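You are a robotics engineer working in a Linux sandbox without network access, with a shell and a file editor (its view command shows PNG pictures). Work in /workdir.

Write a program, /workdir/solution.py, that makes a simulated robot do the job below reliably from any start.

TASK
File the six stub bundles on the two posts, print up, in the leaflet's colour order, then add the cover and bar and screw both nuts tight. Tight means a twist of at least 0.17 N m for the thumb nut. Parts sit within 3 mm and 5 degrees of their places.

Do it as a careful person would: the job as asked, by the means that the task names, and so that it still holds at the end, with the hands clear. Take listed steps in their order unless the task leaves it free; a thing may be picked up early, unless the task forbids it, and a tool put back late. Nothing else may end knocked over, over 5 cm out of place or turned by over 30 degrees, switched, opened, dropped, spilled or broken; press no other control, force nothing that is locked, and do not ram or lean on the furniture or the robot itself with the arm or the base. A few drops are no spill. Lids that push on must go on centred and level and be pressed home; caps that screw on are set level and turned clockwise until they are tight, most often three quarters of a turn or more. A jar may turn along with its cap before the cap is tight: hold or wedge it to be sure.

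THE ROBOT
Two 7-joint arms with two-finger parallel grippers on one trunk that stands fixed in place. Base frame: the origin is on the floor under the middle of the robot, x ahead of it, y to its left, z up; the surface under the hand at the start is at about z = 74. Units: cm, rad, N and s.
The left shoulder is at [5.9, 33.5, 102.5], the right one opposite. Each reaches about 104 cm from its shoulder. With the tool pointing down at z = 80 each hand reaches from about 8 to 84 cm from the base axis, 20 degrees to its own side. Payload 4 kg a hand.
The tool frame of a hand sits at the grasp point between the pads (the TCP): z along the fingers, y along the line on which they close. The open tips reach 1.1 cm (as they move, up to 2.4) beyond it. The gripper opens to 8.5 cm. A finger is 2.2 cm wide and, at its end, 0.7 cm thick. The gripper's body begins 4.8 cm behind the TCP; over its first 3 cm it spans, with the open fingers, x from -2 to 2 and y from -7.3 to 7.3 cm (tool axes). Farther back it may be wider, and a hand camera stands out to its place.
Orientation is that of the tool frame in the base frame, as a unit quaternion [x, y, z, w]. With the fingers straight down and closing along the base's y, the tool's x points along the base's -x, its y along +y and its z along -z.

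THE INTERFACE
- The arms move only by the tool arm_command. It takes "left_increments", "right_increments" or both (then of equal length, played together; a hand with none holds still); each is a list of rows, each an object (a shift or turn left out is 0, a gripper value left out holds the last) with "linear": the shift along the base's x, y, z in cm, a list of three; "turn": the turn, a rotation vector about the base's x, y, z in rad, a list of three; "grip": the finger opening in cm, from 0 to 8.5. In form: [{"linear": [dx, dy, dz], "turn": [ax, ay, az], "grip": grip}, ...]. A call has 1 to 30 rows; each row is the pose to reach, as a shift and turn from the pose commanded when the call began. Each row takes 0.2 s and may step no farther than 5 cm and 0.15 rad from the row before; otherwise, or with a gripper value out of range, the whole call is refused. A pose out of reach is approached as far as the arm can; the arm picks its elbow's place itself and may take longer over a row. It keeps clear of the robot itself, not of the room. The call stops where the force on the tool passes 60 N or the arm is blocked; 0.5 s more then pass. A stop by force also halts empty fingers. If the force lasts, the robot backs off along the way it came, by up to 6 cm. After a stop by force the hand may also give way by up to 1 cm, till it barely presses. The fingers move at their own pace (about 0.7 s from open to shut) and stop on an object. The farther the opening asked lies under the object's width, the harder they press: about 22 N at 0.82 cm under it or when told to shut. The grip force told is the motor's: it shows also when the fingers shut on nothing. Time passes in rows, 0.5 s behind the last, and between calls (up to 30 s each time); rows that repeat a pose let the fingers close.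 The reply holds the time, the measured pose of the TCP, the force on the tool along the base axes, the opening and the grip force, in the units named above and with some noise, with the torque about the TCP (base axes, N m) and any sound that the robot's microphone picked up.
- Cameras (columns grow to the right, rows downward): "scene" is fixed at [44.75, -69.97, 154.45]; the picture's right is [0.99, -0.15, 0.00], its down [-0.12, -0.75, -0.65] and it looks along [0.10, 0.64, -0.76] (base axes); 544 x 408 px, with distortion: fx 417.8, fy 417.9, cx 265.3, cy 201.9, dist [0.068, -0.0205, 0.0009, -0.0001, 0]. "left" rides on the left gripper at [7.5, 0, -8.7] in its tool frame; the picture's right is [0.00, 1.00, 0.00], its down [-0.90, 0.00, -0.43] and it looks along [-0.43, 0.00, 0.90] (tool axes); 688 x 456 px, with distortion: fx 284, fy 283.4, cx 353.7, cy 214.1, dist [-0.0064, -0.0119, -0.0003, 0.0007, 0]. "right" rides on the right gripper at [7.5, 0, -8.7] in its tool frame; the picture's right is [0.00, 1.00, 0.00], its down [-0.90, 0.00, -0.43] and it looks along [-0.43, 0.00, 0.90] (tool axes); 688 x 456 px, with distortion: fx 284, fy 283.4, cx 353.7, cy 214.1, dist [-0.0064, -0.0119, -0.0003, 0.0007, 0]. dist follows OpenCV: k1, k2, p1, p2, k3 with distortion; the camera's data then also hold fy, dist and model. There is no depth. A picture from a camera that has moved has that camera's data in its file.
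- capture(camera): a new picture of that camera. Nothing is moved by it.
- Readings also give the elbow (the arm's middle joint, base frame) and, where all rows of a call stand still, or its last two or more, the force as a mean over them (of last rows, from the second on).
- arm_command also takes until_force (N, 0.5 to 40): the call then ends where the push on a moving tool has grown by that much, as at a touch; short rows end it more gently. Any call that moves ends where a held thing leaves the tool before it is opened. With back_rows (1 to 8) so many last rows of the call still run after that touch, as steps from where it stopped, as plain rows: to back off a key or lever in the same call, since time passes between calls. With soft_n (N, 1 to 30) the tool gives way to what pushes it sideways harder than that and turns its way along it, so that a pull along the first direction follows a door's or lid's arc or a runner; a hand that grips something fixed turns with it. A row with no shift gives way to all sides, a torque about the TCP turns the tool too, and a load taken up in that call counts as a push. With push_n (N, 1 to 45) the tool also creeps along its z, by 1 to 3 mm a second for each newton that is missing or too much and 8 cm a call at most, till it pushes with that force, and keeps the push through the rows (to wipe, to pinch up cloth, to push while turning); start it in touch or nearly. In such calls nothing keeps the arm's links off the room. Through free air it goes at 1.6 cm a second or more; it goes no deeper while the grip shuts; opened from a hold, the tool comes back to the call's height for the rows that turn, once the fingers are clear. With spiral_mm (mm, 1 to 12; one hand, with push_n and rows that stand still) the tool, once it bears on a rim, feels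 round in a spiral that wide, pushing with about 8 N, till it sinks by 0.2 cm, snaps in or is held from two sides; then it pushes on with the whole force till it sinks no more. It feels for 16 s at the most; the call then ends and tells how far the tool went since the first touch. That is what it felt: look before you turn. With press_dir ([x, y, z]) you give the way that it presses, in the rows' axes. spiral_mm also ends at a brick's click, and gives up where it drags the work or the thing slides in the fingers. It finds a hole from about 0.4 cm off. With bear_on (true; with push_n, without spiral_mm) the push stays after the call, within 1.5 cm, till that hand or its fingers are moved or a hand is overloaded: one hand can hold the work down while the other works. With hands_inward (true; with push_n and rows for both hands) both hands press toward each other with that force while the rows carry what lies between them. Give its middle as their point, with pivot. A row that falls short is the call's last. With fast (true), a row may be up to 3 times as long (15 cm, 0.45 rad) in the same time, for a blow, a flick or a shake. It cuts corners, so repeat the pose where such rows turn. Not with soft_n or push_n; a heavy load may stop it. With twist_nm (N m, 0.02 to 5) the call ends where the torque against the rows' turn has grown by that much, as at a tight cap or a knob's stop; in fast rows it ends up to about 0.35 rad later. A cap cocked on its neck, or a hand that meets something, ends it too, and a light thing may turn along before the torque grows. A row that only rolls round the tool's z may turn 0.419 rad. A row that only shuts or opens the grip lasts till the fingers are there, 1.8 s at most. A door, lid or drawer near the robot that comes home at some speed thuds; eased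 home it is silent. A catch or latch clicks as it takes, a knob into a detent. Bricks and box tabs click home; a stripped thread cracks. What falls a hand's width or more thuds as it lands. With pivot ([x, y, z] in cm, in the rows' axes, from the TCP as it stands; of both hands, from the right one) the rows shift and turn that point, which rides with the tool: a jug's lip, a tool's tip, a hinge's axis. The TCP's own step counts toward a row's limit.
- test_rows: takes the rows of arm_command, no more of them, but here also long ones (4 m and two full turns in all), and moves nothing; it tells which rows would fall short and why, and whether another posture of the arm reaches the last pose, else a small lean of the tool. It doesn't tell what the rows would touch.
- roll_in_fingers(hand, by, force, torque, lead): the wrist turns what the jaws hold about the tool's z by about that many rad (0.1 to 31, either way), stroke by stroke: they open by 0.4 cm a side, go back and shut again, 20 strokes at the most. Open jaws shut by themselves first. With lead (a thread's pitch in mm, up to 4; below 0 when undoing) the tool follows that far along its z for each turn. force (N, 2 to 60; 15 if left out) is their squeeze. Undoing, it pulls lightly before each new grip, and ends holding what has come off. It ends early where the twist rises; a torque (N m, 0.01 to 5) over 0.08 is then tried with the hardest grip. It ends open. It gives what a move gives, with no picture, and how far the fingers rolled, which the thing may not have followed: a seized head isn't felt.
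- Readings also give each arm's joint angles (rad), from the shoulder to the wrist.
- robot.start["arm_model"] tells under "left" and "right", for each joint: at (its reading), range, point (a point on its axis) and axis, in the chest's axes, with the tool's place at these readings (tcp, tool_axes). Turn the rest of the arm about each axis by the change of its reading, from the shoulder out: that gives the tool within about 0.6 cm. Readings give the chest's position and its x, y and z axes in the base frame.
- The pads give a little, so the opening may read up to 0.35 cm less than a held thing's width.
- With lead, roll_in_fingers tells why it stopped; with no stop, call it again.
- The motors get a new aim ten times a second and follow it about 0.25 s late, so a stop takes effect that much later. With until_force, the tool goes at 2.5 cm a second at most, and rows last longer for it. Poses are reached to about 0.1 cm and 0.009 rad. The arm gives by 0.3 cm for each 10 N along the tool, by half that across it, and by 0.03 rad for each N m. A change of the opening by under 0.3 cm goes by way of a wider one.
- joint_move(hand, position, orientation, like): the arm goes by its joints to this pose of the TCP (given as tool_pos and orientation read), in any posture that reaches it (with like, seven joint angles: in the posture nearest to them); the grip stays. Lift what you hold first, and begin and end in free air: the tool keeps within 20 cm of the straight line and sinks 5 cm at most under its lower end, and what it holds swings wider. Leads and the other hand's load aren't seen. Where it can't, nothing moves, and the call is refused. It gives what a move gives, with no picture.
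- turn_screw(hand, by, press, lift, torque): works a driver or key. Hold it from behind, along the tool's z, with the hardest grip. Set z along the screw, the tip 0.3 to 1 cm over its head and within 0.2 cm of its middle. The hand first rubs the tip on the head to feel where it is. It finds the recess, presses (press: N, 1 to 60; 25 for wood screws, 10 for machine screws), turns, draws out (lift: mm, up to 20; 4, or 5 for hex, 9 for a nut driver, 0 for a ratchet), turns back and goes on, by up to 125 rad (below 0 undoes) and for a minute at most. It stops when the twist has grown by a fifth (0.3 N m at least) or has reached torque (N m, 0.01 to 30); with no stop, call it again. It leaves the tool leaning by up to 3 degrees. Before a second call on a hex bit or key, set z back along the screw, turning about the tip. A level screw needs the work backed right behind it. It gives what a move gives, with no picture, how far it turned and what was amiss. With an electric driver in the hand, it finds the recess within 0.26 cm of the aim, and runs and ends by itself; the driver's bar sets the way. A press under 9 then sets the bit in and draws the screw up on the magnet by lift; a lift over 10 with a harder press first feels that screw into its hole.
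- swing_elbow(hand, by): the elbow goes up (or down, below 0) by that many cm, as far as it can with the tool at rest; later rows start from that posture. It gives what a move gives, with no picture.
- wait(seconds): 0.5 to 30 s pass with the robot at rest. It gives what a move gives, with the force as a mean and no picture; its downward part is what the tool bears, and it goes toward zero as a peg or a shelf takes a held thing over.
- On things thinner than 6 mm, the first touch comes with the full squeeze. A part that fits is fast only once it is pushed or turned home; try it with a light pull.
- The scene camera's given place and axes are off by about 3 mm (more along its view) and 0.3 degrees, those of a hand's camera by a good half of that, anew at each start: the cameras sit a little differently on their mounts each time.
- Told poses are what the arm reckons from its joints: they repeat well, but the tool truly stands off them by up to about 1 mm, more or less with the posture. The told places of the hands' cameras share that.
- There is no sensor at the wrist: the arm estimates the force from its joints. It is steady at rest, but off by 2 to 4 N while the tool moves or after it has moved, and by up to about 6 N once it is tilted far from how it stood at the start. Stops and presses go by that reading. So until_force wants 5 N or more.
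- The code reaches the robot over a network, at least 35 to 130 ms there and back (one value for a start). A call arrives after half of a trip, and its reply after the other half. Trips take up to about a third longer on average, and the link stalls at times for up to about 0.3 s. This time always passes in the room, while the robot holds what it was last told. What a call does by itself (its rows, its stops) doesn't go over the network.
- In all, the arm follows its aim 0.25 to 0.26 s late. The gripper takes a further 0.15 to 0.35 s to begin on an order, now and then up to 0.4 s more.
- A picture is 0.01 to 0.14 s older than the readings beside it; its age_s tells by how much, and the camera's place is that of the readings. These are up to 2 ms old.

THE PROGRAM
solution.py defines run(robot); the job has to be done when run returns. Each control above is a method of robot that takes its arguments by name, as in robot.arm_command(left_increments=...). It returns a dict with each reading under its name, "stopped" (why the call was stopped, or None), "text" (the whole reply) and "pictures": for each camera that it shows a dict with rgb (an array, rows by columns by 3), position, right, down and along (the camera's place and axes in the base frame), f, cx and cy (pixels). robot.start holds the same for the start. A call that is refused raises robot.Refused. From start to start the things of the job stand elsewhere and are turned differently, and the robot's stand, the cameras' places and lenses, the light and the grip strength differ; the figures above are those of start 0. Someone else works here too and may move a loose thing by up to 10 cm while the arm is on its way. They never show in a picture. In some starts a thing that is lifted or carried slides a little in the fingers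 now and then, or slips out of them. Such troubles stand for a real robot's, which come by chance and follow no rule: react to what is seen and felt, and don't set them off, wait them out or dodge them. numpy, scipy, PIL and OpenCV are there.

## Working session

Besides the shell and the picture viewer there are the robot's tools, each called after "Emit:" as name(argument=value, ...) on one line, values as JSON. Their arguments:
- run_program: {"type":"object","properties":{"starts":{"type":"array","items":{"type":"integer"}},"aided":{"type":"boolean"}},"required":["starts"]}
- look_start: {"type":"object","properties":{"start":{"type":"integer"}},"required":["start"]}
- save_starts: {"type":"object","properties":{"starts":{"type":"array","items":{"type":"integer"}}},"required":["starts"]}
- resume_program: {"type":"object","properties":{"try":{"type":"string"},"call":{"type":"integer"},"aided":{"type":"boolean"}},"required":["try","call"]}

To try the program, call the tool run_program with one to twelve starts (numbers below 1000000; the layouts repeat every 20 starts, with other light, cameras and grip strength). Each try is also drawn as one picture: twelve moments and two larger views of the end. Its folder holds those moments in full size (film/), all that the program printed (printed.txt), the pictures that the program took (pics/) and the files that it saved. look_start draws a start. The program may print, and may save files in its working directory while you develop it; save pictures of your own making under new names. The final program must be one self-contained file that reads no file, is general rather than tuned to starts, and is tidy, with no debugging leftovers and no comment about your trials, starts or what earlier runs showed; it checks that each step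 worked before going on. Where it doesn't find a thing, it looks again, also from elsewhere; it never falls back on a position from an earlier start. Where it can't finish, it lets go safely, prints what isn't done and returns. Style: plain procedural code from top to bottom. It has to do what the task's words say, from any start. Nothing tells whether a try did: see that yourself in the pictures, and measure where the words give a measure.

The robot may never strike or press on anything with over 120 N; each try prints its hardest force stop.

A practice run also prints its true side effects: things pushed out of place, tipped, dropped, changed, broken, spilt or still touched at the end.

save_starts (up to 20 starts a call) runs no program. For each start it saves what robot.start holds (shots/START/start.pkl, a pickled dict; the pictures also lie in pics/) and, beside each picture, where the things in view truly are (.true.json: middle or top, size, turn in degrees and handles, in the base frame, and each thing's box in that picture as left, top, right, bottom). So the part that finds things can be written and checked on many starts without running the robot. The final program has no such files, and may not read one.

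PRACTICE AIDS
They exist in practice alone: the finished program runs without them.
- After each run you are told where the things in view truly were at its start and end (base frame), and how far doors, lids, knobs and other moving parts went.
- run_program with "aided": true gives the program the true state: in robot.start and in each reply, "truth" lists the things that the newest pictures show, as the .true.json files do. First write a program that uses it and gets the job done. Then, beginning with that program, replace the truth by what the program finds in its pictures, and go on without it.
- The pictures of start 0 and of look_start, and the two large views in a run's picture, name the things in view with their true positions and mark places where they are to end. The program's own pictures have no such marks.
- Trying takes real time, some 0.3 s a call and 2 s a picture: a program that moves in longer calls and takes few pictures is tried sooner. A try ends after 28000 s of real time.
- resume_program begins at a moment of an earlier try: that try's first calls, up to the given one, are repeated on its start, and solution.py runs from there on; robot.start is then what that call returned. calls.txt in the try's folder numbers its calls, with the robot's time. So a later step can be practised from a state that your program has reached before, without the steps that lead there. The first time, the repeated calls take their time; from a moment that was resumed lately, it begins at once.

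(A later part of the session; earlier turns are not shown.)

```bash
cd /workdir; cat dev/s0_head.py dev/s1_*.py
```

```text
"""File six stub bundles on a two-post file, add the cover and the bar, and screw both nuts tight.

Lengths are in cm. A pose is a 4 x 4 matrix in the base frame. The frame of a part lies in the middle
of its top face, with x along the part and y toward its holes.
"""
import itertools
import re

import cv2
import numpy as np
from scipy.optimize import least_squares
from scipy.spatial.transform import Rotation

# The parts: length, width, thickness, and the middles of their holes.
SIZE = {"bundle": (15.0, 5.6, 0.9), "cover": (15.4, 5.8, 0.3), "bar": (11.0, 1.6, 0.5),
        "nut": (2.45, 2.45, 1.4), "file": (18.0, 8.5, 1.4), "leaflet": (42.0, 30.0, 0.4)}
POSTS = [(-3.5, 1.6), (3.5, 1.6)]
HOLES = {"bundle": POSTS, "cover": POSTS, "bar": [(-3.5, 0.0), (3.5, 0.0)], "nut": [(0.0, 0.0)], "file": []}
POST_HEIGHT, POST_RADIUS = 7.4, 0.25
NUT_COLLAR_HEIGHT, NUT_COLLAR_RADIUS = 0.4, 0.6
REST_HEIGHT = 1.2
LEAFLET_CELL, LEAFLET_SLOPE = (10.2, 8.8), np.radians(60)
THREAD_START, THREAD_PITCH_MM = 6.6, 0.8
ASKED_TORQUE, ENOUGH_TORQUE = 0.3, 0.24

BUNDLES = ["blue", "green", "orange", "pink", "purple", "yellow"]
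PARTS = BUNDLES + ["cover", "bar", "first nut", "second nut"]

# Hue and its tolerance in degrees, and least saturation, with the table taken as grey.
COLOUR = {"blue": (211, 22, 0.27), "green": (127, 35, 0.16), "orange": (27, 12, 0.38), "pink": (330, 24, 0.1),
          "purple": (270, 22, 0.18), "yellow": (54, 12, 0.38), "cover": (2, 14, 0.33), "nut": (47, 19, 0.25)}

# The robot.
UP = np.array([0.0, 0.0, 1.0])
DOWN = np.diag([-1.0, 1.0, -1.0])
SIDE = {"left": 1.0, "right": -1.0}
OTHER = {"left": "right", "right": "left"}
UPPER_ARM, FOREARM, WRIST_TO_TOOL = 42.08, 31.44, 30.95
WRIST_REACH = (27.0, 72.8)
ROUGH_TABLE_HEIGHT = 74.0


class Trouble(Exception):
    """A step did not work."""


# ---------------------------------------------------------------- geometry

def turn(vector):
    return Rotation.from_rotvec(np.array(vector, float)).as_matrix()


def turn_of(matrix):
    return Rotation.from_matrix(matrix[:3, :3]).as_rotvec()


def frame(position=(0, 0, 0), rotation=None):
    pose = np.eye(4)
    pose[:3, 3] = position
    if rotation is not None:
        pose[:3, :3] = rotation
    return pose


def flat(x=0.0, y=0.0, z=0.0, yaw=0.0):
    return frame((x, y, z), turn(UP * yaw))


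def raised(pose, height):
    return frame(UP * height) @ pose


def inverse(pose):
    return np.linalg.inv(pose)


def apply(pose, points):
    """Points moved by one pose, or by each of a stack of poses."""
    moved = np.asarray(points, float) @ np.swapaxes(pose[..., :3, :3], -1, -2)
    return moved + (pose[:, None, :3, 3] if pose.ndim == 3 else pose[:3, 3])


def nudged(pose, changes):
    """The pose after a shift and turn along its own axes, or after each of several."""
    changes = np.asarray(changes, float)
    steps = np.zeros(changes.shape[:-1] + (4, 4))
    steps[..., :3, :3], steps[..., :3, 3], steps[..., 3, 3] = turn(changes[..., 3:]), changes[..., :3], 1
    return pose @ steps


def length(vectors):
    return np.linalg.norm(vectors, axis=-1)


def unit(vectors):
    return vectors / np.maximum(length(vectors), 1e-9)[..., None]


def wrap(angle):
    return (angle + np.pi) % (2 * np.pi) - np.pi


def yaw_of(pose):
    return np.arctan2(pose[1, 0], pose[0, 0])


def tilt_of(pose):
    return np.arccos(np.clip(pose[2, 2], -1, 1))


def apart(first, second):
    """The distance and the angle between two poses."""
    return length(first[:3, 3] - second[:3, 3]), length(turn_of(inverse(first) @ second))


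def halfway(first, second):
    step = inverse(first) @ second
    return nudged(first, np.r_[step[:3, 3], turn_of(step)] / 2)


def span(half, step):
    """Values from -half to half, about a step apart, with 0 among them."""
    count = int(round(half / step))
    return np.arange(-count, count + 1) * half / max(count, 1)


def lattice(*axes):
    return np.stack(np.meshgrid(*axes, indexing="ij"), -1).reshape(-1, len(axes)).astype(float)


def box(pose, size):
    """A box, as its middle and half sizes, whose top face lies at the pose."""
    return pose @ flat(z=-size[2] / 2), np.array(size) / 2


def box_distance(solid, points):
    beyond = np.abs(apply(inverse(solid[0]), points)) - solid[1]
    return length(np.maximum(beyond, 0)) + np.minimum(beyond.max(-1), 0)


def box_hides(solid, eye, points):
    """Whether the box lies between the eye and each of the points."""
    eye, points = apply(inverse(solid[0]), eye), apply(inverse(solid[0]), points)
    way = points - eye + 1e-9
    first, second = (-solid[1] - eye) / way, (solid[1] - eye) / way
    enters, leaves = np.minimum(first, second).max(-1), np.maximum(first, second).min(-1)
    return (enters < leaves) & (enters < 1) & (leaves > 0)


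def kind_of(name):
    return "bundle" if name in BUNDLES else name.split()[-1]


def face_of(kind, step):
    """Points that cover a part's top face."""
    return lattice(span(SIZE[kind][0] / 2, step), span(SIZE[kind][1] / 2, step), [0])


def tool(job, hand):
    now = job["now"]
    return frame(now[hand + "_tool_pos"], Rotation.from_quat(now[hand + "_orientation"]).as_matrix())


def tip_reach(opening):
    """How far the finger tips stand beyond the tool point at this opening."""
    return np.interp(opening, [0, 1.6, 3.25, 4.5, 5.65, 7.05, 8.5], [2.39, 2.39, 2.3, 2.15, 1.94, 1.59, 1.09])


# ---------------------------------------------------------------- pictures

def camera_pose(view):
    return nudged(view["tool"] @ view["mount"], view["correction"][:6])


def project(view, points):
    """The pixels at which points of the base frame show."""
    lens, (zoom, shift_u, shift_v) = view["lens"], view["correction"][6:]
    local = apply(inverse(camera_pose(view)), points)
    depth = np.maximum(local[..., 2], 0.05)
    x, y = local[..., 0] / depth, local[..., 1] / depth
    k1, k2, p1, p2, k3 = lens["dist"]
    r2 = np.minimum(x * x + y * y, 2.6)
    gain = 1 + r2 * (k1 + r2 * (k2 + r2 * k3)) + 2 * (p2 * x + p1 * y)
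    return np.stack([lens["f"] * (1 + zoom) * (x * gain + p2 * r2) + lens["cx"] + shift_u,
                     lens["fy"] * (1 + zoom) * (y * gain + p1 * r2) + lens["cy"] + shift_v], -1)


def sample(image, pixels):
    columns = np.clip(pixels[..., 0] + 0.5, 0, image.shape[1] - 1).astype(int)
    rows = np.clip(pixels[..., 1] + 0.5, 0, image.shape[0] - 1).astype(int)
    return image[rows, columns]


def gripper_mask(view, opening):
    """The pixels that the hand's own gripper covers, and the rim of the picture."""
    mask = np.ones(view["rgb"].shape[:2], np.uint8)
    mask[3:-3, 3:-3] = 0
    pad, tip = opening / 2, tip_reach(opening)
    hulls = [[(1.1, pad, tip), (1.1, pad + 0.8, tip), (1.1, pad, tip - 3.9), (0.8, pad + 1.9, tip - 3.9)],
             [(1.95, pad - 0.1, tip - 4.5), (1.95, pad + 1.2, tip - 4.5), (1.35, pad + 2.9, tip - 4.6),
              (1.95, pad / 3 + 0.6, -6.2), (1.35, 7.0, -7.0)],
             [(2.0, 0, -5.45), (2.0, 1.5, -5.45), (2.0, 0, -8.0), (2.0, 4.5, -8.0)]]
    for hull, side in itertools.product(hulls, (-1, 1)):
        corners = [(front * x, side * y, z) for x, y, z in hull for front in (-1, 1)]
        pixels = project(view, apply(view["tool"], corners))
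        cv2.fillConvexPoly(mask, cv2.convexHull(pixels.round().astype(np.int32)), 1)
    return cv2.dilate(mask, np.ones((5, 5), np.uint8)) > 0


def edge_directions(image):
    """Cosine and sine of twice the edge's direction at each pixel; near 0 where there is no edge."""
    gx, gy = cv2.Sobel(image, -1, 1, 0) / 8, cv2.Sobel(image, -1, 0, 1) / 8
    xx, yy, xy = (gx * gx).mean(2), (gy * gy).mean(2), (gx * gy).mean(2)
    return np.dstack([yy - xx, -2 * xy]) / (xx + yy + 6.0)[..., None]


def make_view(job, hand, picture):
    """A picture with its camera, its edge directions and its colours."""
    rgb = picture["rgb"].astype(np.float32)
    view = {"rgb": cv2.GaussianBlur(rgb, (0, 0), 0.7), "lens": picture, "tool": tool(job, hand),
            "mount": job["mount"][hand], "correction": job["correction"][hand], "solids": []}
    view["masked"] = gripper_mask(view, job["now"][hand + "_width"])

    smooth = cv2.GaussianBlur(rgb, (0, 0), 1.3)
    view["edges"] = edge_directions(smooth)

    pixels = project(view, lattice(np.arange(25, 90, 0.5), span(55, 0.5), [job["table"]]))
    table = sample(smooth, pixels[~sample(view["masked"], pixels)]) + 1
    if len(table) < 100:
        table = smooth[::8, ::8].reshape(-1, 3) + 1
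    tints = unit(table)
    grey = np.median(table[length(tints - np.median(tints, 0)).argsort()[:len(table) // 2]], 0)
    view["hsv"] = cv2.cvtColor((view["rgb"] + 1) / grey, cv2.COLOR_RGB2HSV)
    return view


def told_camera_pose(picture):
    axes = np.array([picture["right"], picture["down"], picture["along"]]).T
    return frame(picture["position"], Rotation.from_matrix(axes).as_matrix())


def look(job, hand):
    return make_view(job, hand, job["robot"].capture(camera=hand)["pictures"][hand])


def visible(view, points):
    seen = ~sample(view["masked"], project(view, points))
    for solid in view["solids"]:
        seen &= ~box_hides(solid, camera_pose(view)[:3, 3], points)
    return seen


def likeness(view, name):
    """How well each pixel suits the surface of the part, from 0 to 1."""
    hue, saturation, value = cv2.split(view["hsv"])
    if name == "file":
        return np.clip((0.95 - value) / 0.5, 0, 1) * (saturation < 0.3)
    if name == "bar":
        return (saturation < 0.27).astype(np.float32)
    middle, tolerance, least = COLOUR[name.split()[-1]]
    glare = kind_of(name) == "nut" and (view["rgb"][..., :2].min(2) > 205) & (value > 1.2)
    return ((np.abs((hue - middle + 180) % 360 - 180) < tolerance) & (saturation > least) | glare).astype(np.float32)


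# ---------------------------------------------------------------- fitting outlines to pictures

def circle(middle, radius, count):
    """An outline is a list of rows: a point, and the counter-clockwise direction of the edge there."""
    angles = np.arange(count) * 2 * np.pi / count
    cos, sin, zero = np.cos(angles), np.sin(angles), np.zeros(count)
    return np.stack([middle[0] + radius * cos, middle[1] + radius * sin, zero, -sin, cos, zero], 1)


def rim(kind, grown=0.0):
    """The outline of a part's top face."""
    a, b = SIZE[kind][0] / 2 + grown, SIZE[kind][1] / 2 + grown
    if kind == "nut":
        return circle((0, 0), a, 36)
    z = -0.1 if kind == "file" else 0.0
    sides = [(x, s * b, z, -s, 0, 0) for s in (-1, 1) for x in np.linspace(0.4 - a, a - 0.4, 22)]
    ends = [(s * a, y, z, 0, s, 0) for s in (-1, 1) for y in np.linspace(0.3 - b, b - 0.3, 12)]
    return np.array(sides + ends, float)


def outline(kind):
    radius = 0.275 if kind == "nut" else 0.325
    return np.vstack([rim(kind)] + [circle(hole, radius, 12) for hole in HOLES[kind]])


def in_picture(view, model, pose):
    """The pixels of an outline and its directions there."""
    pixels = project(view, apply(pose, model[:, :3]))
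    return pixels, unit(project(view, apply(pose, model[:, :3] + 0.01 * model[:, 3:])) - pixels)


def edge_match(view, model, poses):
    """For each pose and each point of the outline, how well an edge of the picture runs along it there."""
    pixels, along = in_picture(view, model, poses)
    edges = sample(view["edges"], pixels)
    match = edges[..., 0] * (along[..., 0] ** 2 - along[..., 1] ** 2) + edges[..., 1] * 2 * along.prod(-1)
    return np.where(sample(view["masked"], pixels), 0.4, match)


def best_match(view, model, poses):
    return poses[edge_match(view, model[::2], poses).mean(1).argmax()]


def find_edges(view, model, pose, reach):
    """For each point of an outline: the edge's pixel within reach, its normal, and a weight."""
    pixels, along = in_picture(view, model, pose)
    across = along[:, ::-1] * [1, -1]
    steps = np.arange(-reach - 1.0, reach + 1.01, 0.25)
    profile = 0
    for aside in (-1.2, 0.0, 1.2):
        where = ((pixels + aside * along)[:, None] + steps[:, None] * across[:, None]).astype(np.float32)
        profile = profile + cv2.remap(view["rgb"], where[..., 0], where[..., 1], cv2.INTER_CUBIC) / 3
    slope = np.sqrt(((profile[:, 4:] - profile[:, :-4]) ** 2).mean(2))
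    peaks = np.where((slope[:, 1:-1] >= slope[:, :-2]) & (slope[:, 1:-1] >= slope[:, 2:]), slope[:, 1:-1], 0)
    rows, best = np.arange(len(model)), (peaks * np.exp(-0.5 * (steps[3:-3] / reach) ** 2)).argmax(1)
    before, top, after = (slope[rows, best + i] for i in range(3))
    offset = steps[3:-3][best] + 0.125 * np.clip((after - before) / np.maximum(2 * top - before - after, 1e-6), -1, 1)
    weight = np.clip((peaks[rows, best] - 2.0) / 5.0, 0, 1) * visible(view, apply(pose, model[:, :3]))
    return pixels + offset[:, None] * across, across, weight


def edge_errors(view, model, pose, edges):
    return ((project(view, apply(pose, model[:, :3])) - edges[0]) * edges[1]).sum(-1)


def trust(view, model, pose):
    """Weights that are low where a side face shows beside the edge and may be taken for it."""
    toward_eye = unit(apply(inverse(pose), camera_pose(view)[:3, 3]) - model[:, :3])
    return np.where((np.cross(model[:, 3:], UP) * toward_eye).sum(1) > 0.02, 0.3, 1.0)


def refine(views, model, start, doubt, expected=None):
    """The pose that fits the edges in the views, and the share of the outline that bears it out.

    doubt tells how far each of the six coordinates may be from the expected pose.
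    """
    expected = start if expected is None else expected
    offset = inverse(expected) @ start
    change, stiffness = np.r_[offset[:3, 3], turn_of(offset)], np.diag(1 / np.square(doubt))
    trusted = np.hstack([trust(view, model, start) for view in views])
    for reach in (4.0, 2.5, 1.5):
        found = [find_edges(view, model, nudged(expected, change), reach) for view in views]
        strength = np.hstack([edges[2] for edges in found])
        for _ in range(4):
            poses = nudged(expected, change + np.eye(7, 6, -1) * 1e-4)
            errors = np.hstack([edge_errors(view, model, poses, edges) for view, edges in zip(views, found)])
            slopes, errors = (errors[1:] - errors[0]) / 1e-4, errors[0]
            weight = strength * trusted / (1 + (errors / (0.3 * reach)) ** 2)
            change = change - np.linalg.solve((slopes * weight) @ slopes.T + stiffness,
                                              (slopes * weight) @ errors + stiffness @ change)
    pose = nudged(expected, change)
    seen = sum(visible(view, apply(pose, model[:, :3])).sum() for view in views)
    return pose, ((np.abs(errors) < 1.0) & (strength > 0.15)).sum() / max(seen, 0.45 * len(errors))


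def mean_over(view, image, pose, points):
    """The mean of an image over the visible ones of a part's points; 0 if none is visible."""
    points = apply(pose, points[:, :3])
    values = sample(image, project(view, points))[visible(view, points)]
    return float(values.mean()) if len(values) else 0.0


def marks(view, kind, pose):
< truncated 77 characters >hey belong."""
    _, saturation, value = cv2.split(view["hsv"])
    label = 0.0
    if kind == "cover":
        value, label = value * saturation, mean_over(view, saturation < 0.3, pose, lattice(span(3.4, 0.4), [-1.9, -0.4], [0]))
    inside = mean_over(view, value, pose, np.vstack([circle(hole, 0.13, 8) for hole in HOLES[kind]]))
    around = mean_over(view, value, pose, np.vstack([circle(hole, 0.58, 12) for hole in HOLES[kind]]))
    return (around - inside) / max(around, 0.01) + label


def ink_share(view, pose):
    """The share of fine dark strokes where a bundle or the cover has its print."""
    green = view["rgb"][..., 1] + 4
    ink = green < 0.85 * cv2.morphologyEx(green, cv2.MORPH_CLOSE, np.ones((7, 7), np.uint8))
    return mean_over(view, ink, pose, lattice(span(6.4, 0.1), np.arange(-1.7, 0.1, 0.1), [0]))


def colour_match(view, name, pose, beyond=0.0):
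    """The share of the part's colour just inside its outline, less so many times the share outside it."""
    kind, like = kind_of(name), likeness(view, name)
    return mean_over(view, like, pose, rim(kind, -0.35)) - beyond * mean_over(view, like, pose, rim(kind, 1.3))


def fit_part(view, name, guess, heights=(0.0,), room=1.0):
    """The pose of a part that lies near the guess, and the belief in it from 0 to 1."""
    kind, model = kind_of(name), outline(kind_of(name))
    step = np.clip(length(camera_pose(view)[:3, 3] - guess[:3, 3]) / 90, 0.15, 0.3)
    yaws = [0] if kind == "nut" else span(0.12, step / 7)
    changes = lattice(span(room, step), span(room, step), [0], [0], [0], yaws)
    eye = camera_pose(view)[:3, 3]
    sight = (guess[:3, 3] - eye) / (guess[2, 3] - eye[2])
    pose = best_match(view, rim(kind), np.vstack([nudged(frame(sight * h) @ guess, changes) for h in heights]))
    doubt = [1.0, 1.0, 0.25, 0.005, 0.005, 0.2]
    if kind in ("bundle", "cover"):
        pose = refine([view], rim(kind), pose, doubt)[0]
        pose = max(pose, pose @ flat(yaw=np.pi), key=lambda way: marks(view, kind, way))
    pose, support = refine([view], model, pose, doubt)
    mouths = [pose, raised(pose, NUT_COLLAR_HEIGHT)] if kind == "nut" else [pose]
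    marked = np.clip(max(marks(view, kind, mouth) for mouth in mouths) / 0.2, 0, 1)
    return pose, support * marked * np.clip(colour_match(view, name, pose, 0.5 * (kind != "bar")) / 0.7, 0, 1)


def likely_places(view, name, height, count):
    """Rough poses at which the part's top face may lie at this height, by its colour and outline."""
    kind, cell = kind_of(name), 0.25 if kind_of(name) in ("bar", "nut") else 0.5
    eye = camera_pose(view)[:3, 3]
    xs, ys = np.arange(15, 102, cell), eye[1] + span(1.2 * (eye[2] - height), cell)
    points = lattice(xs, ys, [height]).reshape(len(xs), len(ys), 3).swapaxes(0, 1)
    pixels, seen = project(view, points), visible(view, points)
    colour = cv2.GaussianBlur(sample(likeness(view, name), pixels) * seen, (0, 0), 0.8)
    if colour.sum() * cell ** 2 < 0.3 * SIZE[kind][0] * SIZE[kind][1]:
        return []
    edges = edge_directions(cv2.GaussianBlur(sample(view["rgb"], pixels), (0, 0), 0.8) * 0.12 / cell)
    edges = edges * seen[..., None]
    model, half = rim(kind), int((np.hypot(*SIZE[kind][:2]) / 2 + 2) / cell)
    yaws = [0.0] if kind == "nut" else np.arange(0, np.pi, cell / 3.5)
    responses = np.zeros((len(yaws),) + colour.shape, np.float32)
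    for response, yaw in zip(responses, yaws):
        twice = 2 * (np.arctan2(model[:, 4], model[:, 3]) + yaw)
        probes = [(colour, rim(kind, -0.5), 1.0), (colour, rim(kind, 1.0), 0.0 if kind == "bar" else -1.0),
                  (edges[..., 0], model, np.cos(twice)), (edges[..., 1], model, np.sin(twice))]
        for image, where, weight in probes[:2] if kind in ("bundle", "cover") else probes:
            template = np.zeros((2 * half + 1, 2 * half + 1), np.float32)
            cells = (apply(flat(yaw=yaw), where[:, :3]) / cell).round().astype(int) + half
            np.add.at(template, (cells[:, 1], cells[:, 0]), weight / len(where))
            response += cv2.filter2D(image, -1, template, borderType=cv2.BORDER_CONSTANT)
    best, places = responses.max(0), []
    while len(places) < count and best.max() > 0.3:
        at = np.unravel_index(best.argmax(), best.shape)
        places.append(flat(*points[at], yaws[responses[:, at[0], at[1]].argmax()]))
        best[length(points - points[at]) < 2.0] = 0
    return places


# ---------------------------------------------------------------- parts that lie askew

def corners_of(kind):
    a, b, thickness = SIZE[kind]
    if kind == "nut":
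        depths = NUT_COLLAR_HEIGHT / 2, thickness - NUT_COLLAR_HEIGHT / 2
        return np.vstack([circle((0, 0), a / 2, 12)[:, :3] - UP * depth for depth in depths])
    return lattice([-a / 2, a / 2], [-b / 2, b / 2], [0, -thickness])


def other_face(kind, pose):
    return pose @ frame(-UP * SIZE[kind][2], DOWN)


def height_over(supports, points):
    """For each set of points, its least height over the boxes that stand beneath it."""
    heights = []
    for middle, half in supports:
        local = apply(inverse(middle), points)
        heights.append(np.where((np.abs(local[..., :2]) < half[:2] - 0.4).all(-1), local[..., 2] - half[2], 99))
    return np.min(heights, (0, -1))


def search(kind, misfit, eye, ground, yaws, supports):
    """The resting pose with the least misfit near the line from the eye to a point of the ground, and that misfit."""
    random, count, (a, b, thickness) = np.random.default_rng(0), len(yaws), SIZE[kind]
    body = np.vstack([corners_of(kind), lattice(span(a * 0.35, 1.3), [-0.35 * b, 0.35 * b], [-thickness])])
    supports = [solid for solid in supports if box_distance(solid, ground) < a / 2 + 6]
    sight = (eye - ground) / (eye - ground)[2]
    pitches = random.uniform(-0.9, 0.9, count) * random.choice([0, 0.5, 1], count)
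    rolls = random.choice([0, 0, np.pi / 2], count) + random.normal(0, 0.07 * b, count)
    poses = np.repeat(frame(ground)[None], count, 0)
    poses[:, :3, :3] = Rotation.from_euler("ZYX", np.c_[yaws, pitches, rolls]).as_matrix()
    poses[:, :3, 3] += poses[:, :3, 0] * random.normal(0, a / 10, (count, 1)) + poses[:, :3, 2] * thickness / 2
    poses[:, :3, 3] -= sight * height_over(supports, apply(poses, body))[:, None]
    for scale in 0.9 ** np.arange(28):
        gaps = height_over(supports, apply(poses, body))
        misfits = misfit(poses) + 0.5 * np.clip(-gaps - 0.2, 0, None) + 0.05 * np.clip(gaps - 0.2, 0, 2)
        best = poses[misfits.argsort()[:20]]
        steps = random.normal(size=(300, 7)) * (random.random((300, 7)) < 0.4) * scale
        poses = nudged(np.repeat(best, 15, 0), steps[:, :6] * [0.6, 0.4, 0.4, 0.8 / b, 1.5 / a, 0.8 / a])
        poses[:, :3, 3] += sight * steps[:, 6:]
        poses = np.vstack([best, poses])
    return max(best[0], other_face(kind, best[0]), key=lambda pose: pose[2, 2]), misfits.min()


def patches(view, name):
    """The borders of the picture's patches of the part's colour."""
    mask = (likeness(view, name) * ~view["masked"]).astype(np.uint8)
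    mask = cv2.morphologyEx(cv2.medianBlur(mask, 3), cv2.MORPH_CLOSE, np.ones((7, 7), np.uint8))
    borders = cv2.findContours(mask, cv2.RETR_EXTERNAL, cv2.CHAIN_APPROX_NONE)[0]
    return [border[:, 0] for border in borders if cv2.contourArea(border) > 25 * SIZE[kind_of(name)][0]]


def coloured_fits(views, name, table, supports):
    """Poses at which the part's silhouette fills patches of its colour in all the views, each with its misfit."""
    kind, ways = kind_of(name), circle((0, 0), 1, 24)[:, :2].T
    ground = lattice(np.arange(15, 102, 0.5), span(65, 0.5), [table + 0.3])
    views = [(view, patches(view, name)) for view in views]
    eye, ground_pixels = camera_pose(views[0][0])[:3, 3], project(views[0][0], ground)
    for patch in sorted(views[0][1], key=len)[::-1][:8]:
        off = length(ground_pixels - patch.mean(0))
        middle = ground[off.argmin()]
        sight = middle + np.linspace(0, 7, 8)[:, None] * (eye - middle) / (eye - middle)[2]
        seen = [(view, min(found, key=lambda other: length(other.mean(0) - project(view, sight)).min()
                           + 20 * abs(np.log(len(other) / len(patch)))))
                for view, found in views if found and not sample(view["masked"], project(view, sight[1]))]
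        if off.min() > 10 or len(seen) < 2:
            continue

        def misfit(poses):
            corners, total = apply(poses, corners_of(kind)), 0
            for view, border in seen:
                errors = (project(view, corners) @ ways).max(1) - (border @ ways).max(0)
                total += np.log1p((errors / 2.5) ** 2).mean(1)
            return total / len(seen)

        yield search(kind, misfit, eye, middle, span(np.pi / 2, 0.002), supports)


def bar_fits(views, name, table, supports):
    """Poses at which all the views show the edges and the holes of the bar, each with its misfit."""
    top, thickness = rim(name)[::2], SIZE[name][2]
    model = np.vstack([top, top - [0, 0, thickness, 0, 0, 0]])
    faces = np.repeat([UP, -UP], len(top), 0), np.cross(model[:, 3:], UP)
    spots = np.array([(x + step, y, 0) for step in (0, -0.8, 0.8) for x, y in HOLES[name]])

    def misfit(poses):
        total = 0
        for view in views:
            eye = apply(inverse(poses), camera_pose(view)[None, :3, 3])
            shown = np.any([((eye - model[:, :3]) * normals).sum(-1) > 0 for normals in faces], 0)
            points = spots - UP * thickness * (eye[..., 2:] < 0)
            _, saturation, value = sample(view["hsv"], project(view, apply(poses, points))).T
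            holes = np.clip(2.5 * (1 - value[:2] / np.minimum(value[2:4], value[4:])), 0, 1).min(0)
            edges = np.average(edge_match(view, model, poses), 1, shown)
            total += (0.6 * edges + 0.4 * holes) * (saturation[2:] < 0.27).mean(0)
        return 1 - total / len(views) + 0.1 * np.abs(poses[:, 2, 1] * poses[:, 2, 2])

    eye, grounds = camera_pose(views[0])[:3, 3], []
    for height in (table + 0.5, table + 4.0, table + 7.5):
        for guess in likely_places(views[0], name, height, 4):
            ground = eye + (guess[:3, 3] - eye) * (eye[2] - table - 0.2) / (eye[2] - height)
            if all(length(ground - other) > 1.0 for other in grounds):
                grounds.append(ground)
                yield search(name, misfit, eye, ground, yaw_of(guess) + span(0.05, 0.0001), supports)


# ---------------------------------------------------------------- the file and the leaflet

def stack_height(stack):
    return sum(SIZE[kind_of(name)][2] for name in stack if kind_of(name) != "nut")


def plates_of(stack):
    return [name for name in stack if kind_of(name) in ("bundle", "cover")]


def file_outline(job, view, pose):
    """The edges of the base and the flanks of the bare posts that this camera sees past the stack."""
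    eye = apply(inverse(pose), camera_pose(view)[:3, 3])
    base, pile = rim("file"), stack_height(plates_of(job["stack"]))
    model = [base, base[trust(view, base, pose) < 1] - [0, 0, SIZE["file"][2] - 0.2, 0, 0, 0]]
    for x, y in [place for post, place in enumerate(POSTS) if post not in job["nutted"]]:
        aside = POST_RADIUS * unit(np.cross(UP, [x, y, 0] - eye))
        heights = np.linspace(POST_HEIGHT - 0.35, stack_height(job["stack"]) + 0.3, 8)
        model.append([np.r_[[x, y, z] + side * aside, UP] for side in (-1, 1) for z in heights])
    model = np.vstack(model)
    return model[~box_hides(box(flat(z=pile), (15.6, 6.0, pile)), eye, model[:, :3])]


def fit_file(job, view, guess, room):
    """The pose of the file near the guess, and the belief in it from 0 to 1.

    The stack has play on the posts, so its top is left out of the last, fine fit while a post is bare.
    """
    plates = plates_of(job["stack"])
    top = [rim(kind_of(name)) + [0, 0, stack_height(plates), 0, 0, 0] for name in plates[-1:]]
    model = np.vstack([file_outline(job, view, guess)] + top * (1 + len(job["nutted"])))
    step = np.clip(length(camera_pose(view)[:3, 3] - guess[:3, 3]) / 140, 0.12, 0.3)
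    changes = lattice(span(room, step), span(room, step), [0], [0], [0], span(room / 9, step / 8))
    pose, support = max((refine([view], model, start, [1.0, 1.0, 0.05, 0.001, 0.001, 0.2])
                         for start in (guess, best_match(view, model, nudged(guess, changes)))), key=lambda fit: fit[1])
    if len(job["nutted"]) < len(POSTS):
        pose = refine([view], file_outline(job, view, pose), pose, [0.1, 0.1, 0.03, 0.001, 0.001, 0.015])[0]
    return pose, support


def post_support(job, view, pose):
    """The share of the bare posts' flanks that show as edges."""
    model = file_outline(job, view, pose)
    model = model[model[:, 5] == 1]
    edges = find_edges(view, model, pose, 1.5)
    return float(np.mean(edges[2] * (np.abs(edge_errors(view, model, pose, edges)) < 1.5)))


def read_leaflet(view, table):
    """The leaflet's pose and the colours of its steps 2 to 7; None if it can't be read."""
    darkest = view["rgb"].min(2) + 1
    paper = cv2.morphologyEx(darkest, cv2.MORPH_CLOSE, np.ones((61, 61), np.uint8))
    ink = cv2.GaussianBlur(np.minimum(1 - darkest / paper, 0.5) * ~view["masked"], (0, 0), 2.5)
    across, up = LEAFLET_CELL
    cells = np.array([((column - 1.5) * across, (1 - row) * up - 1.2, 0) for row in range(3) for column in range(4)])
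    drawn = (cells[:, None] + [(-2, 0.8, 0), (2, -0.4, 0), (0, -1.5, 0)]).reshape(-1, 3)
    blank = (cells[:, None] + [(0.5, 3.4, 0), (-3.5, -3.6, 0), (4.3, 1.4, 0)]).reshape(-1, 3)
    best, pose = -1.0, None
    for yaw in span(0.6, 0.05) - np.pi / 2:
        sloped = flat(yaw=yaw) @ frame(rotation=turn([LEAFLET_SLOPE, 0, 0])) @ flat(y=SIZE["leaflet"][1] / 2)
        feet = lattice(np.arange(65, 110, 0.7), span(55, 0.7), [table])
        inked, bare = (sample(ink, project(view, feet[:, None] + apply(sloped, spots))) for spots in (drawn, blank))
        score = inked.mean(1) - bare.mean(1)
        if score.max() > best:
            best, pose = score.max(), frame(feet[score.argmax()]) @ sloped
    changes = lattice(span(1.2, 0.3), span(1.2, 0.3), span(1.2, 0.6), [0], span(0.06, 0.03), span(0.04, 0.02))
    pose = best_match(view, rim("leaflet"), nudged(pose, changes))
    pose = refine([view], rim("leaflet"), pose, [0.5, 0.5, 0.5, 0.03, 0.03, 0.03])[0]

    white = np.median(sample(view["rgb"], project(view, apply(pose, blank))), 0)
    page = dict(view, hsv=cv2.cvtColor((view["rgb"] + 1) / white, cv2.COLOR_RGB2HSV))
    slab = lattice(span(2.0, 0.4), span(0.4, 0.2), [0])
    slabs = [cell + apply(flat(y=0.25 + 0.18 * step, yaw=-0.3), slab) for step, cell in enumerate(cells[1:7])]
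    shares = np.array([[mean_over(page, likeness(page, name), pose, points) for name in BUNDLES] for points in slabs])
    order = [BUNDLES[i] for i in shares.argmax(1)]
    return (pose, order) if sorted(order) == BUNDLES and shares.max(1).min() > 0.3 else None
```

```bash
cd /workdir; cat dev/s2_*.py dev/s3_*.py
```

```text
# ---------------------------------------------------------------- reach and room

def tool_pose(position, yaw, lean=(0, 0, 0)):
    return frame(position, turn(lean) @ turn(UP * yaw) @ DOWN)


def lean_and_yaw(pose):
    axis = np.cross(-UP, pose[:3, 2])
    lean = unit(axis) * np.arctan2(length(axis), -pose[2, 2])
    return lean, yaw_of(turn(-lean) @ pose[:3, :3] @ DOWN)


def wrist_way(job, hand, pose):
    """From the shoulder to the wrist, with the tool at this pose."""
    return pose[..., :3, 3] - WRIST_TO_TOOL * pose[..., :3, 2] - job["shoulder"][hand]


def bearing(job, hand, point):
    way = point - job["shoulder"][hand]
    return np.arctan2(way[1], way[0])


def wrist_posture(job, hand, pose):
    """With the elbow up: the sine of the wrist's downward bend, and the hand's roll from mid-range."""
    way = wrist_way(job, hand, pose)
    cosine = (way @ way + FOREARM ** 2 - UPPER_ARM ** 2) / (2 * length(way) * FOREARM)
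    aside = unit(np.cross(UP, way))
    hinge = np.cross(turn(aside * np.arccos(np.clip(cosine, -1, 1))) @ unit(way), pose[:3, 2])
    return hinge @ aside, np.arctan2(hinge @ pose[:3, 0], -hinge @ pose[:3, 1])


def roll_of(job, hand):
    return -SIDE[hand] * job["now"][hand + "_joint angles"][6]


def reachable(job, hand, pose):
    if not WRIST_REACH[0] < length(wrist_way(job, hand, pose)) <= WRIST_REACH[1]:
        return False
    bend, roll = wrist_posture(job, hand, pose)
    return bend > 0.3 and abs(roll) < 2.85


def within_reach(job, hand, pose, pivot=(0, 0, 2.0)):
    """The pose, leaned outward about a point of the tool by as much as the arm's length calls for."""
    point = apply(pose, pivot)
    for _ in range(250):
        way = wrist_way(job, hand, pose)
        if length(way) <= WRIST_REACH[1]:
            break
        pose = frame(point, turn(0.004 * unit(np.cross(way, UP)))) @ frame(-point) @ pose
    return pose


def solids_of(job, name):
    pose = job["things"][name]
    if name == "rest":
        rails = [box(pose @ flat(x=x), (1.0, 12.0, REST_HEIGHT)) for x in (-2, 2)]
        return rails + [box(pose @ flat(y=4.3, z=-0.6), (12.0, 1.0, 0.6))]
    solids = [box(pose, SIZE[kind_of(name)])]
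    if name == "file":
        pile = stack_height(job["stack"])
        solids += [box(pose @ flat(z=pile), SIZE["cover"][:2] + (pile + 0.1,))]
        solids += [box(pose @ flat(x, y, POST_HEIGHT), (2.5 if post in job["nutted"] else 0.6,) * 2 + (POST_HEIGHT,))
                   for post, (x, y) in enumerate(POSTS)]
    return solids


def obstacles(job, *left_out):
    return [solid for name in job["things"] if name not in left_out for solid in solids_of(job, name)]


def hand_balls(opening, load=None):
    """Balls (x, y, z, radius), in the tool's frame, that fill the hand, its camera and what it holds."""
    pad, tip = opening / 2, tip_reach(opening)
    half = [(x, pad + 0.35, tip - 0.35 - back, 0.35) for x in (-0.75, 0, 0.75) for back in (0, 0.7, 1.4)]
    half += [(0, pad + 0.9, tip - 3.0, 1.1), (0, pad + 1.4, tip - 5.2, 1.7), (0, 0.6 * pad + 2.7, -6.5, 2.0),
             (5.5, 2.5, -15, 3.0)]
    balls = half + [(x, -y, z, radius) for x, y, z, radius in half]
    balls += [(0, 0, -8.5, 3.7), (0, 0, -13, 4.8), (0, 0, -19, 4.8), (0, 0, -25, 5.0), (8, 0, -9.9, 3.2),
              (-5, 0, -12, 2.8)]
    if load:
        kind = kind_of(load["name"])
        radius = SIZE[kind][2] / 2
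        balls += [(*point, radius) for point in apply(load["held"], rim(kind)[::2, :3] - UP * radius)]
    return np.array(balls)


def finger_tips(opening):
    """The outer corners of the finger tips, in the tool's frame."""
    return lattice([-1.1, 1.1], [-opening / 2 - 0.7, opening / 2 + 0.7], [tip_reach(opening)])


def lowest_of(balls, pose):
    return (apply(pose, balls[:, :3])[:, 2] - balls[:, 3]).min()


def clearance(solids, balls, poses):
    middles = apply(poses, balls[:, :3])
    return min([(box_distance(solid, middles) - balls[:, 3]).min() for solid in solids], default=99.0)


# ---------------------------------------------------------------- moving

def send(job, hand, rows, **options):
    job["now"] = job["robot"].arm_command(**{hand + "_increments": rows}, **options)
    return job["now"]["stopped"]


def load_of(job, hand):
    return job["load"] if job["load"] and job["load"]["hand"] == hand else None


def holding(job):
    load = job["load"]
    return bool(load) and job["now"][load["hand"] + "_width"] > load["width"] - 0.3


def path(job, hand, corners, step=4.5):
    """Tool poses, a row apart, from the present one through the corners; the hand rolls the way it can."""
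    start, poses = tool(job, hand), []
    roll = roll_of(job, hand) + wrap(wrist_posture(job, hand, start)[1] - roll_of(job, hand))
    for goal in corners:
        (lean, yaw), (new_lean, new_yaw) = lean_and_yaw(start), lean_and_yaw(goal)
        way, swing = goal[:3, 3] - start[:3, 3], wrap(new_yaw - yaw)
        if abs(swing) > 0.1 or length(way[:2]) > 3:
            new_roll = wrist_posture(job, hand, goal)[1]
            needed = new_roll - roll + bearing(job, hand, goal[:3, 3]) - bearing(job, hand, start[:3, 3])
            swing, roll = needed + wrap(swing - needed), new_roll
        count = int(max(length(way) / step, (abs(swing) + length(new_lean - lean)) / 0.14)) + 1
        poses += [tool_pose(start[:3, 3] + share * way, yaw + share * swing, lean + share * (new_lean - lean))
                  for share in np.arange(1, count + 1) / count]
        start = goal
    return poses


def follow(job, hand, poses, grip=None, touch=None):
    """Go through the poses. With touch (N), stop at a touch and tell whether there was one."""
    options = {"until_force": touch} if touch else {}
    for first in range(0, len(poses), 21):
        aim, piece = job["aim"][hand], poses[first:first + 21]
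        rows = [{"linear": (pose[:3, 3] - aim[:3, 3]).tolist(), "turn": turn_of(pose @ inverse(aim)).tolist()}
                for pose in piece]
        if grip is not None and first == 0:
            rows[0]["grip"] = float(grip)
        stopped = send(job, hand, rows, **options)
        # Rows count from the commanded pose, which is known only through what was asked and what is measured.
        reached = tool(job, hand)
        distance, angle = apart(piece[-1], reached)
        job["aim"][hand] = reached if stopped or distance > 0.4 or angle > 0.02 else halfway(piece[-1], reached)
        if job["load"] and not holding(job):
            raise Trouble("it left the fingers")
        if stopped and not touch:
            raise Trouble(stopped)
        if stopped:
            return True
    return False


def move(job, hand, goal, step=4.5, grip=None, touch=None):
    return follow(job, hand, path(job, hand, [goal], step), grip, touch)


def above_everything(job, hand, pose):
    """The pose, raised till the hand and its load would pass over the posts."""
    lowest = lowest_of(hand_balls(4.0, load_of(job, hand)), pose)
    top = job["table"] + SIZE["file"][2] + POST_HEIGHT
    return within_reach(job, hand, raised(pose, max(0.0, top + 1.6 - lowest)))


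def travel(job, hand, goal, grip=None):
    """Go to the goal by the first route that keeps clear of the known things, and come to rest."""
    start = tool(job, hand)
    first, last = above_everything(job, hand, start), above_everything(job, hand, goal)
    inward = [frame(-unit(wrist_way(job, hand, pose) * [1, 1, 0]) * 12 + 3 * UP) @ pose for pose in (first, last)]
    solids = obstacles(job, job["load"] and job["load"]["name"])
    balls = hand_balls(max(job["now"][hand + "_width"], grip or 0), load_of(job, hand))
    enough = min(1.5, clearance(solids, balls, np.array([start, goal])) - 0.1)
    routes = [[goal], [first, goal], [last, goal], [first, last, goal], [first, *inward, last, goal]]
    route = max(routes, key=lambda way: min(enough, clearance(solids, balls, np.array(path(job, hand, way, 1.0)))))
    follow(job, hand, path(job, hand, route) + [goal], grip)
    if apart(tool(job, hand), goal)[0] > 1.0 or apart(tool(job, hand), goal)[1] > 0.06:
        raise Trouble("the %s arm fell short of its goal" % hand)


def centre_on(job, hand, goal):
    """Repeat a small move till the finger tips stand where the goal has them."""
    for _ in range(3):
        follow(job, hand, path(job, hand, [goal], 2.0) + [goal])
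        off = apply(tool(job, hand), (0, 0, 2)) - apply(goal, (0, 0, 2))
        if length(off[:2]) < 0.05 and apart(tool(job, hand), goal)[1] < 0.008:
            return


def set_grip(job, hand, opening):
    send(job, hand, [{"grip": float(opening)}])


def rise(job, hand):
    pose = tool(job, hand)
    if apart(pose, above_everything(job, hand, pose))[0] > 0.5:
        follow(job, hand, path(job, hand, [within_reach(job, hand, raised(pose, 1.0)),
                                           above_everything(job, hand, pose)]))


def park(job, hand):
    place = job["shoulder"][hand] + [30, SIDE[hand] * 16, 0]
    if length(tool(job, hand)[:3, 3] - place) > 3:
        rise(job, hand)
        travel(job, hand, tool_pose(place, bearing(job, hand, place) + np.pi + np.clip(roll_of(job, hand), -2.4, 2.4)))


def take_over(job, hand):
    """Make this hand the working one, with the other out of its way."""
    park(job, OTHER[hand])
    job["hand"] = hand


def feel_down(job, hand, depth):
    """Lower the empty hand till it touches, by this depth at most; gives the height of the finger tips."""
    move(job, hand, raised(tool(job, hand), -depth), step=0.22, touch=7.0)
    return apply(tool(job, hand), finger_tips(job["now"][hand + "_width"]))[:, 2].min()


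# ---------------------------------------------------------------- choosing grasps and places

def opening_for(kind):
    return SIZE[kind][1] + 1.3


def on_table(job, name, pose):
    return tilt_of(pose) < 0.03 and pose[2, 3] - SIZE[kind_of(name)][2] < job["table"] + 0.2


def on_edge(name, pose):
    return tilt_of(pose) > 0.75 and (kind_of(name) == "nut" or abs(pose[2, 1]) > abs(pose[2, 0]))


def grasp_of(kind, yaw=0.0, pitch=0.0, roll=0.0, shift=0.0, bite=0.0):
    """The tool's pose in a part's frame, closing across its width.

    The tips go past its top edges by the bite or, with none given, down to what the part lies on.
    """
    width, thickness = SIZE[kind][1:]
    sine, cosine = abs(np.sin(roll)), np.cos(roll)
    if bite:
        depth = (sine * width - cosine * thickness) / 2 + bite
    else:
        depth = (thickness / 2 - sine * (width / 2 + 0.7) - {"bundle": 0.05, "nut": 0.15}.get(kind, 0.02)) / cosine
    tips = frame((shift - 0.8 * np.clip(pitch / 0.3, -1, 1), 0, 1.1 * abs(np.sin(pitch)) - depth), turn([0, pitch, 0]) @ DOWN)
    return flat(z=-thickness / 2, yaw=yaw) @ frame(rotation=turn([roll, 0, 0])) @ tips @ flat(z=-tip_reach(width))


def held_squarely(kind, held):
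    """Whether a part that sits so in the fingers can be slid down the posts."""
    width, thickness = SIZE[kind][1:]
    slant, bite = held @ frame(rotation=DOWN), tip_reach(width) - held[2, 3]
    return (tilt_of(slant) < 0.08 and abs(slant[1, 2]) * width < 0.15 and abs(held[0, 3]) < 0.9
            and 0.4 * thickness < bite < thickness + 0.3)


def grasp_yaws(kind):
    return np.arange(12) * np.pi / 6 if kind == "nut" else [0.0, np.pi]


def grasp_room(job, name, pose):
    """The room that the open hand has at this pose, and on its way there."""
    balls = hand_balls(opening_for(kind_of(name)))
    way = np.array([pose @ flat(z=-back) for back in (0, 1, 3, 6, 9)])
    bulky = balls[balls[:, 3] > 1.5]
    return min(clearance(obstacles(job, name), balls, way), lowest_of(bulky, pose) - job["table"] - 1.0,
               clearance(obstacles(job, name), bulky, way) - 0.5)


def closing_room(job, name, pose):
    """The room that the finger tips have, also over the table, while they close at this pose."""
    balls = np.vstack([hand_balls(SIZE[kind_of(name)][1]), hand_balls(opening_for(kind_of(name)))])
    return min(clearance(obstacles(job, name), balls, pose) + 0.1, lowest_of(balls, pose) - job["table"])


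def seats(job, name):
    """Where the part may end, in the file's frame, each with the post that a nut would take."""
    kind = kind_of(name)
    top = stack_height(job["stack"]) + SIZE[kind][2]
    if kind == "nut":
        return [(flat(x, y, THREAD_START + SIZE[kind][2], yaw), post) for post, (x, y) in enumerate(POSTS)
                for yaw in grasp_yaws(kind) if post not in job["nutted"]]
    if kind == "bar":
        return [(flat(0, POSTS[0][1], top, yaw), None) for yaw in (0, np.pi)]
    return [(flat(z=top), None)]


def over_posts(job, hand, name, held, seat, gap):
    """The tool's pose that brings the held part's underside this far above the tips of the posts."""
    thickness = SIZE[kind_of(name)][2]
    part = job["things"]["file"] @ raised(seat, POST_HEIGHT + gap + thickness - seat[2, 3])
    return within_reach(job, hand, part @ inverse(held), apply(held, -UP * thickness))


def choose_seat(job, hand, name, held, start):
    """The seat that this hand can best bring the part to, its post, and the tilt that it takes; or None."""
    options = []
    for seat, post in seats(job, name):
        if length(apply(job["things"]["file"], seat[:3, 3]) - job["shoulder"][hand]) > WRIST_REACH[1] + 6:
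            continue
        pose = over_posts(job, hand, name, held, seat, 0.3)
        tilt = tilt_of(pose @ held)
        if (tilt < (0.06 if kind_of(name) == "nut" else 0.02) and reachable(job, hand, pose)
                and clearance(solids_of(job, "leaflet"), hand_balls(7.0), np.array([pose, raised(pose, -7)])) > 0.3):
            turning = abs(wrist_posture(job, hand, pose)[1] - wrist_posture(job, hand, start)[1])
            options.append((turning + 100 * tilt + 0.3 * wrist_posture(job, hand, pose)[1] ** 2, seat, post, tilt))
    return min(options, key=lambda option: option[0])[1:] if options else None


def grasp_slants(kind, lying):
    """Choices of pitch, roll, shift and bite, each with its cost, the plainest first."""
    width, thickness = SIZE[kind][1:]
    steepest = 0.55 * (thickness - 0.25) / (width + 0.8) if lying else 0.36
    slants = lattice(span(0.54 if lying else 0.84, 0.06), [0] if kind == "nut" else span(steepest, 0.03),
                     {"nut": [0], "bar": [-4, 0, 4]}.get(kind, span(4.4, 2.2)), [0] if lying else [0.42, 0.62, 0.82])
    costs = np.abs(slants[:, :3]) @ [3.0, 2 * width, 1.4 / width] + 2 * slants[:, 0] ** 2 + 4 * slants[:, 1] ** 2
    if not lying:
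        upright = (np.abs(slants[:, :3]) * [1, width, 1] < [0.07, 0.15, 1]).all(1)
        costs += 3 * np.abs(slants[:, 3] - np.where(upright, thickness - 0.05, 0.82))
    return zip(np.sort(costs), slants[costs.argsort()])


def choose_grasp(job, name, part):
    """The hand and the tool's pose to take a part with, square and fit for filing it if that can be; or None."""
    kind, lying = kind_of(name), on_table(job, name, part)
    least, best = np.inf, None
    for cost, slant in grasp_slants(kind, lying):
        if cost > least:
            break
        slanted = grasp_of(kind, 0.0, *slant)
        square = held_squarely(kind, inverse(slanted))
        if cost + 3 * (not square) > least:
            continue
        for hand, yaw in itertools.product(SIDE, grasp_yaws(kind)):
            pose = part @ flat(yaw=yaw) @ slanted
            if not reachable(job, hand, pose):
                continue
            room = 9.0 if lying else closing_room(job, name, pose)
            room = min(room, grasp_room(job, name, pose) - 0.2 * lying) if room > 0 else room
            total = cost + 0.1 * wrist_posture(job, hand, pose)[1] ** 2 + 40 * max(0.0, 0.25 - room)
            total += 0.2 * (hand != job["hand"])
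            if room > 0 and total < least:
                choice = square and choose_seat(job, hand, name, inverse(pose) @ part, pose)
                total += min(2.5, 100 * choice[2]) if choice else 3
                if total < least:
                    least, best = total, (hand, pose)
    return best


def free_places(job, name):
    """Poses for the part on bare table, within the area that the things were found in, and their room."""
    kind = kind_of(name)
    spots = [spot for spot in lattice(np.arange(30, 75, 2.0), span(46, 2.0))
             if cv2.pointPolygonTest(job["area"], tuple(spot), True) > 1.0]
    poses = np.array([flat(z=job["table"] + SIZE[kind][2], yaw=yaw) for yaw in np.arange(12) * np.pi / 6])
    poses = np.repeat(poses[None], len(spots), 0)
    poses[:, :, :2, 3] = np.array(spots)[:, None]
    poses = poses.reshape(-1, 4, 4)
    face = apply(poses, face_of(kind, 1.5))
    room = np.min([box_distance(solid, face).min(1) for solid in obstacles(job, name)], 0)
    return poses[room > 1.5], room[room > 1.5]


def without_roll(held):
    """How the part would sit if its sides lay flat on the pads."""
    normal = held[:3, 2]
    return frame(held[:3, 3], turn(np.cross(normal, unit(normal * [1, 0, 1]))) @ held[:3, :3])


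def choose_place(job, load, shunned):
    """The tool's pose to set the load down so that a hand can take it upright and file it."""
    hand, name, kind = load["hand"], load["name"], kind_of(load["name"])
    start = tool(job, hand)
    places, room = free_places(job, name)
    poses = places @ inverse(without_roll(load["held"]))
    turning = np.abs(wrap(np.arctan2(poses[:, 1, 1], poses[:, 0, 1]) - np.arctan2(start[1, 1], start[0, 1])))
    costs = (length(poses[:, :3, 3] - start[:3, 3]) + length(places[:, :3, 3] - job["things"]["file"][:3, 3])
             + 12 * turning + 15 * np.maximum(0, 4.5 - room))
    for place, pose in zip(places[costs.argsort()], poses[costs.argsort()]):
        if not reachable(job, hand, raised(pose, 3)) or any(apart(pose, other)[0] < 10 for other in shunned):
            continue
        for taker, yaw in itertools.product(SIDE, (0, np.pi)):
            grasp = grasp_of(kind, yaw)
            taking = place @ grasp
            if (length(wrist_way(job, taker, taking)) < WRIST_REACH[1] - 2 and reachable(job, taker, taking)
                    and abs(wrist_posture(job, taker, taking)[1]) < 2.5 and grasp_room(job, name, taking) > 0.7
                    and grasp_room(job, name, pose) > 0.5 and choose_seat(job, taker, name, inverse(grasp), taking)):
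                return pose
    raise Trouble("there is no free place to set it down")



def drag_shifts(job, name):
    """Shifts along the table that free the part from what it lies on or beside, the best first."""
    part, ways = job["things"][name], circle((0, 0), 1, 24)[:, :3]
    if on_edge(name, part):
        ways = ways[np.abs(ways @ part[:3, 2]) > 0.75 * np.sin(tilt_of(part))]
    shifts = ways[:, None] * np.arange(13)[:, None]
    face = apply(part, face_of(kind_of(name), 0.9)) * [1, 1, 0] + UP * (job["table"] + 0.5)
    gaps = np.array([box_distance(solid, shifts[:, :, None] + face) for solid in obstacles(job, name)])
    ramming = np.cumsum(np.maximum(np.diff(np.clip(0.5 - gaps, 0, 1).mean(-1)), 0).sum(0), -1)[:, 2:]
    crowding = np.clip(2.5 - gaps.min((0, -1)), 0, 4)[:, 3:]
    shifts = shifts[:, 3:].reshape(-1, 3)
    inside = np.array([cv2.pointPolygonTest(job["area"], tuple(end), True) for end in (part[:3, 3] + shifts)[:, :2]])
    return shifts[((30 * ramming + crowding).ravel() + 0.1 * length(shifts) + 0.3 * np.maximum(4 - inside, 0)).argsort()]


def choose_drag(job, name):
    """The hand, the tool's pose to bear on the part with its finger tips, and the shift to drag it by."""
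    kind, part = kind_of(name), job["things"][name]
    middle, solids, balls = part[:3, 3], obstacles(job, name), hand_balls(1.0)
    if on_edge(name, part):
        corners = apply(part, corners_of(kind))
        middle = corners[corners[:, 2].argsort()[-4:]].mean(0)
    alongs = [0.0] if kind == "nut" else np.array([0, -0.2, 0.2, -0.38, 0.38]) * SIZE[kind][0]
    for shift in drag_shifts(job, name)[:40]:
        options = []
        for along, hand, roll in itertools.product(alongs, SIDE, span(1.6, 0.4)):
            point = middle + along * part[:3, 0]
            pose = tool_pose(point + UP * tip_reach(1.0), bearing(job, hand, point) + np.pi + roll)
            pose = within_reach(job, hand, pose, UP * tip_reach(1.0))
            tips = apply(pose, finger_tips(1.0))
            pose = frame(point - np.average(tips, 0, np.exp(20 * (tips[:, 2].min() - tips[:, 2])))) @ pose
            way = np.array([raised(pose, 4)] + [frame(share * shift) @ pose for share in np.linspace(0, 1, 8)])
            room = clearance(solids, balls, way)
            if room > 0.1 and reachable(job, hand, way[-1]):
                astride = abs(pose[:3, 0] @ part[:3, 0]) if kind != "nut" else abs(pose[:3, 1] @ part[:3, 2])
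                options.append((0.2 * abs(along) + astride + 3 * length(lean_and_yaw(pose)[0]) - 3 * min(room, 0.8), hand, pose))
        if options:
            return (*min(options, key=lambda option: option[0])[1:], shift)
    raise Trouble("no hand can get at it")
```

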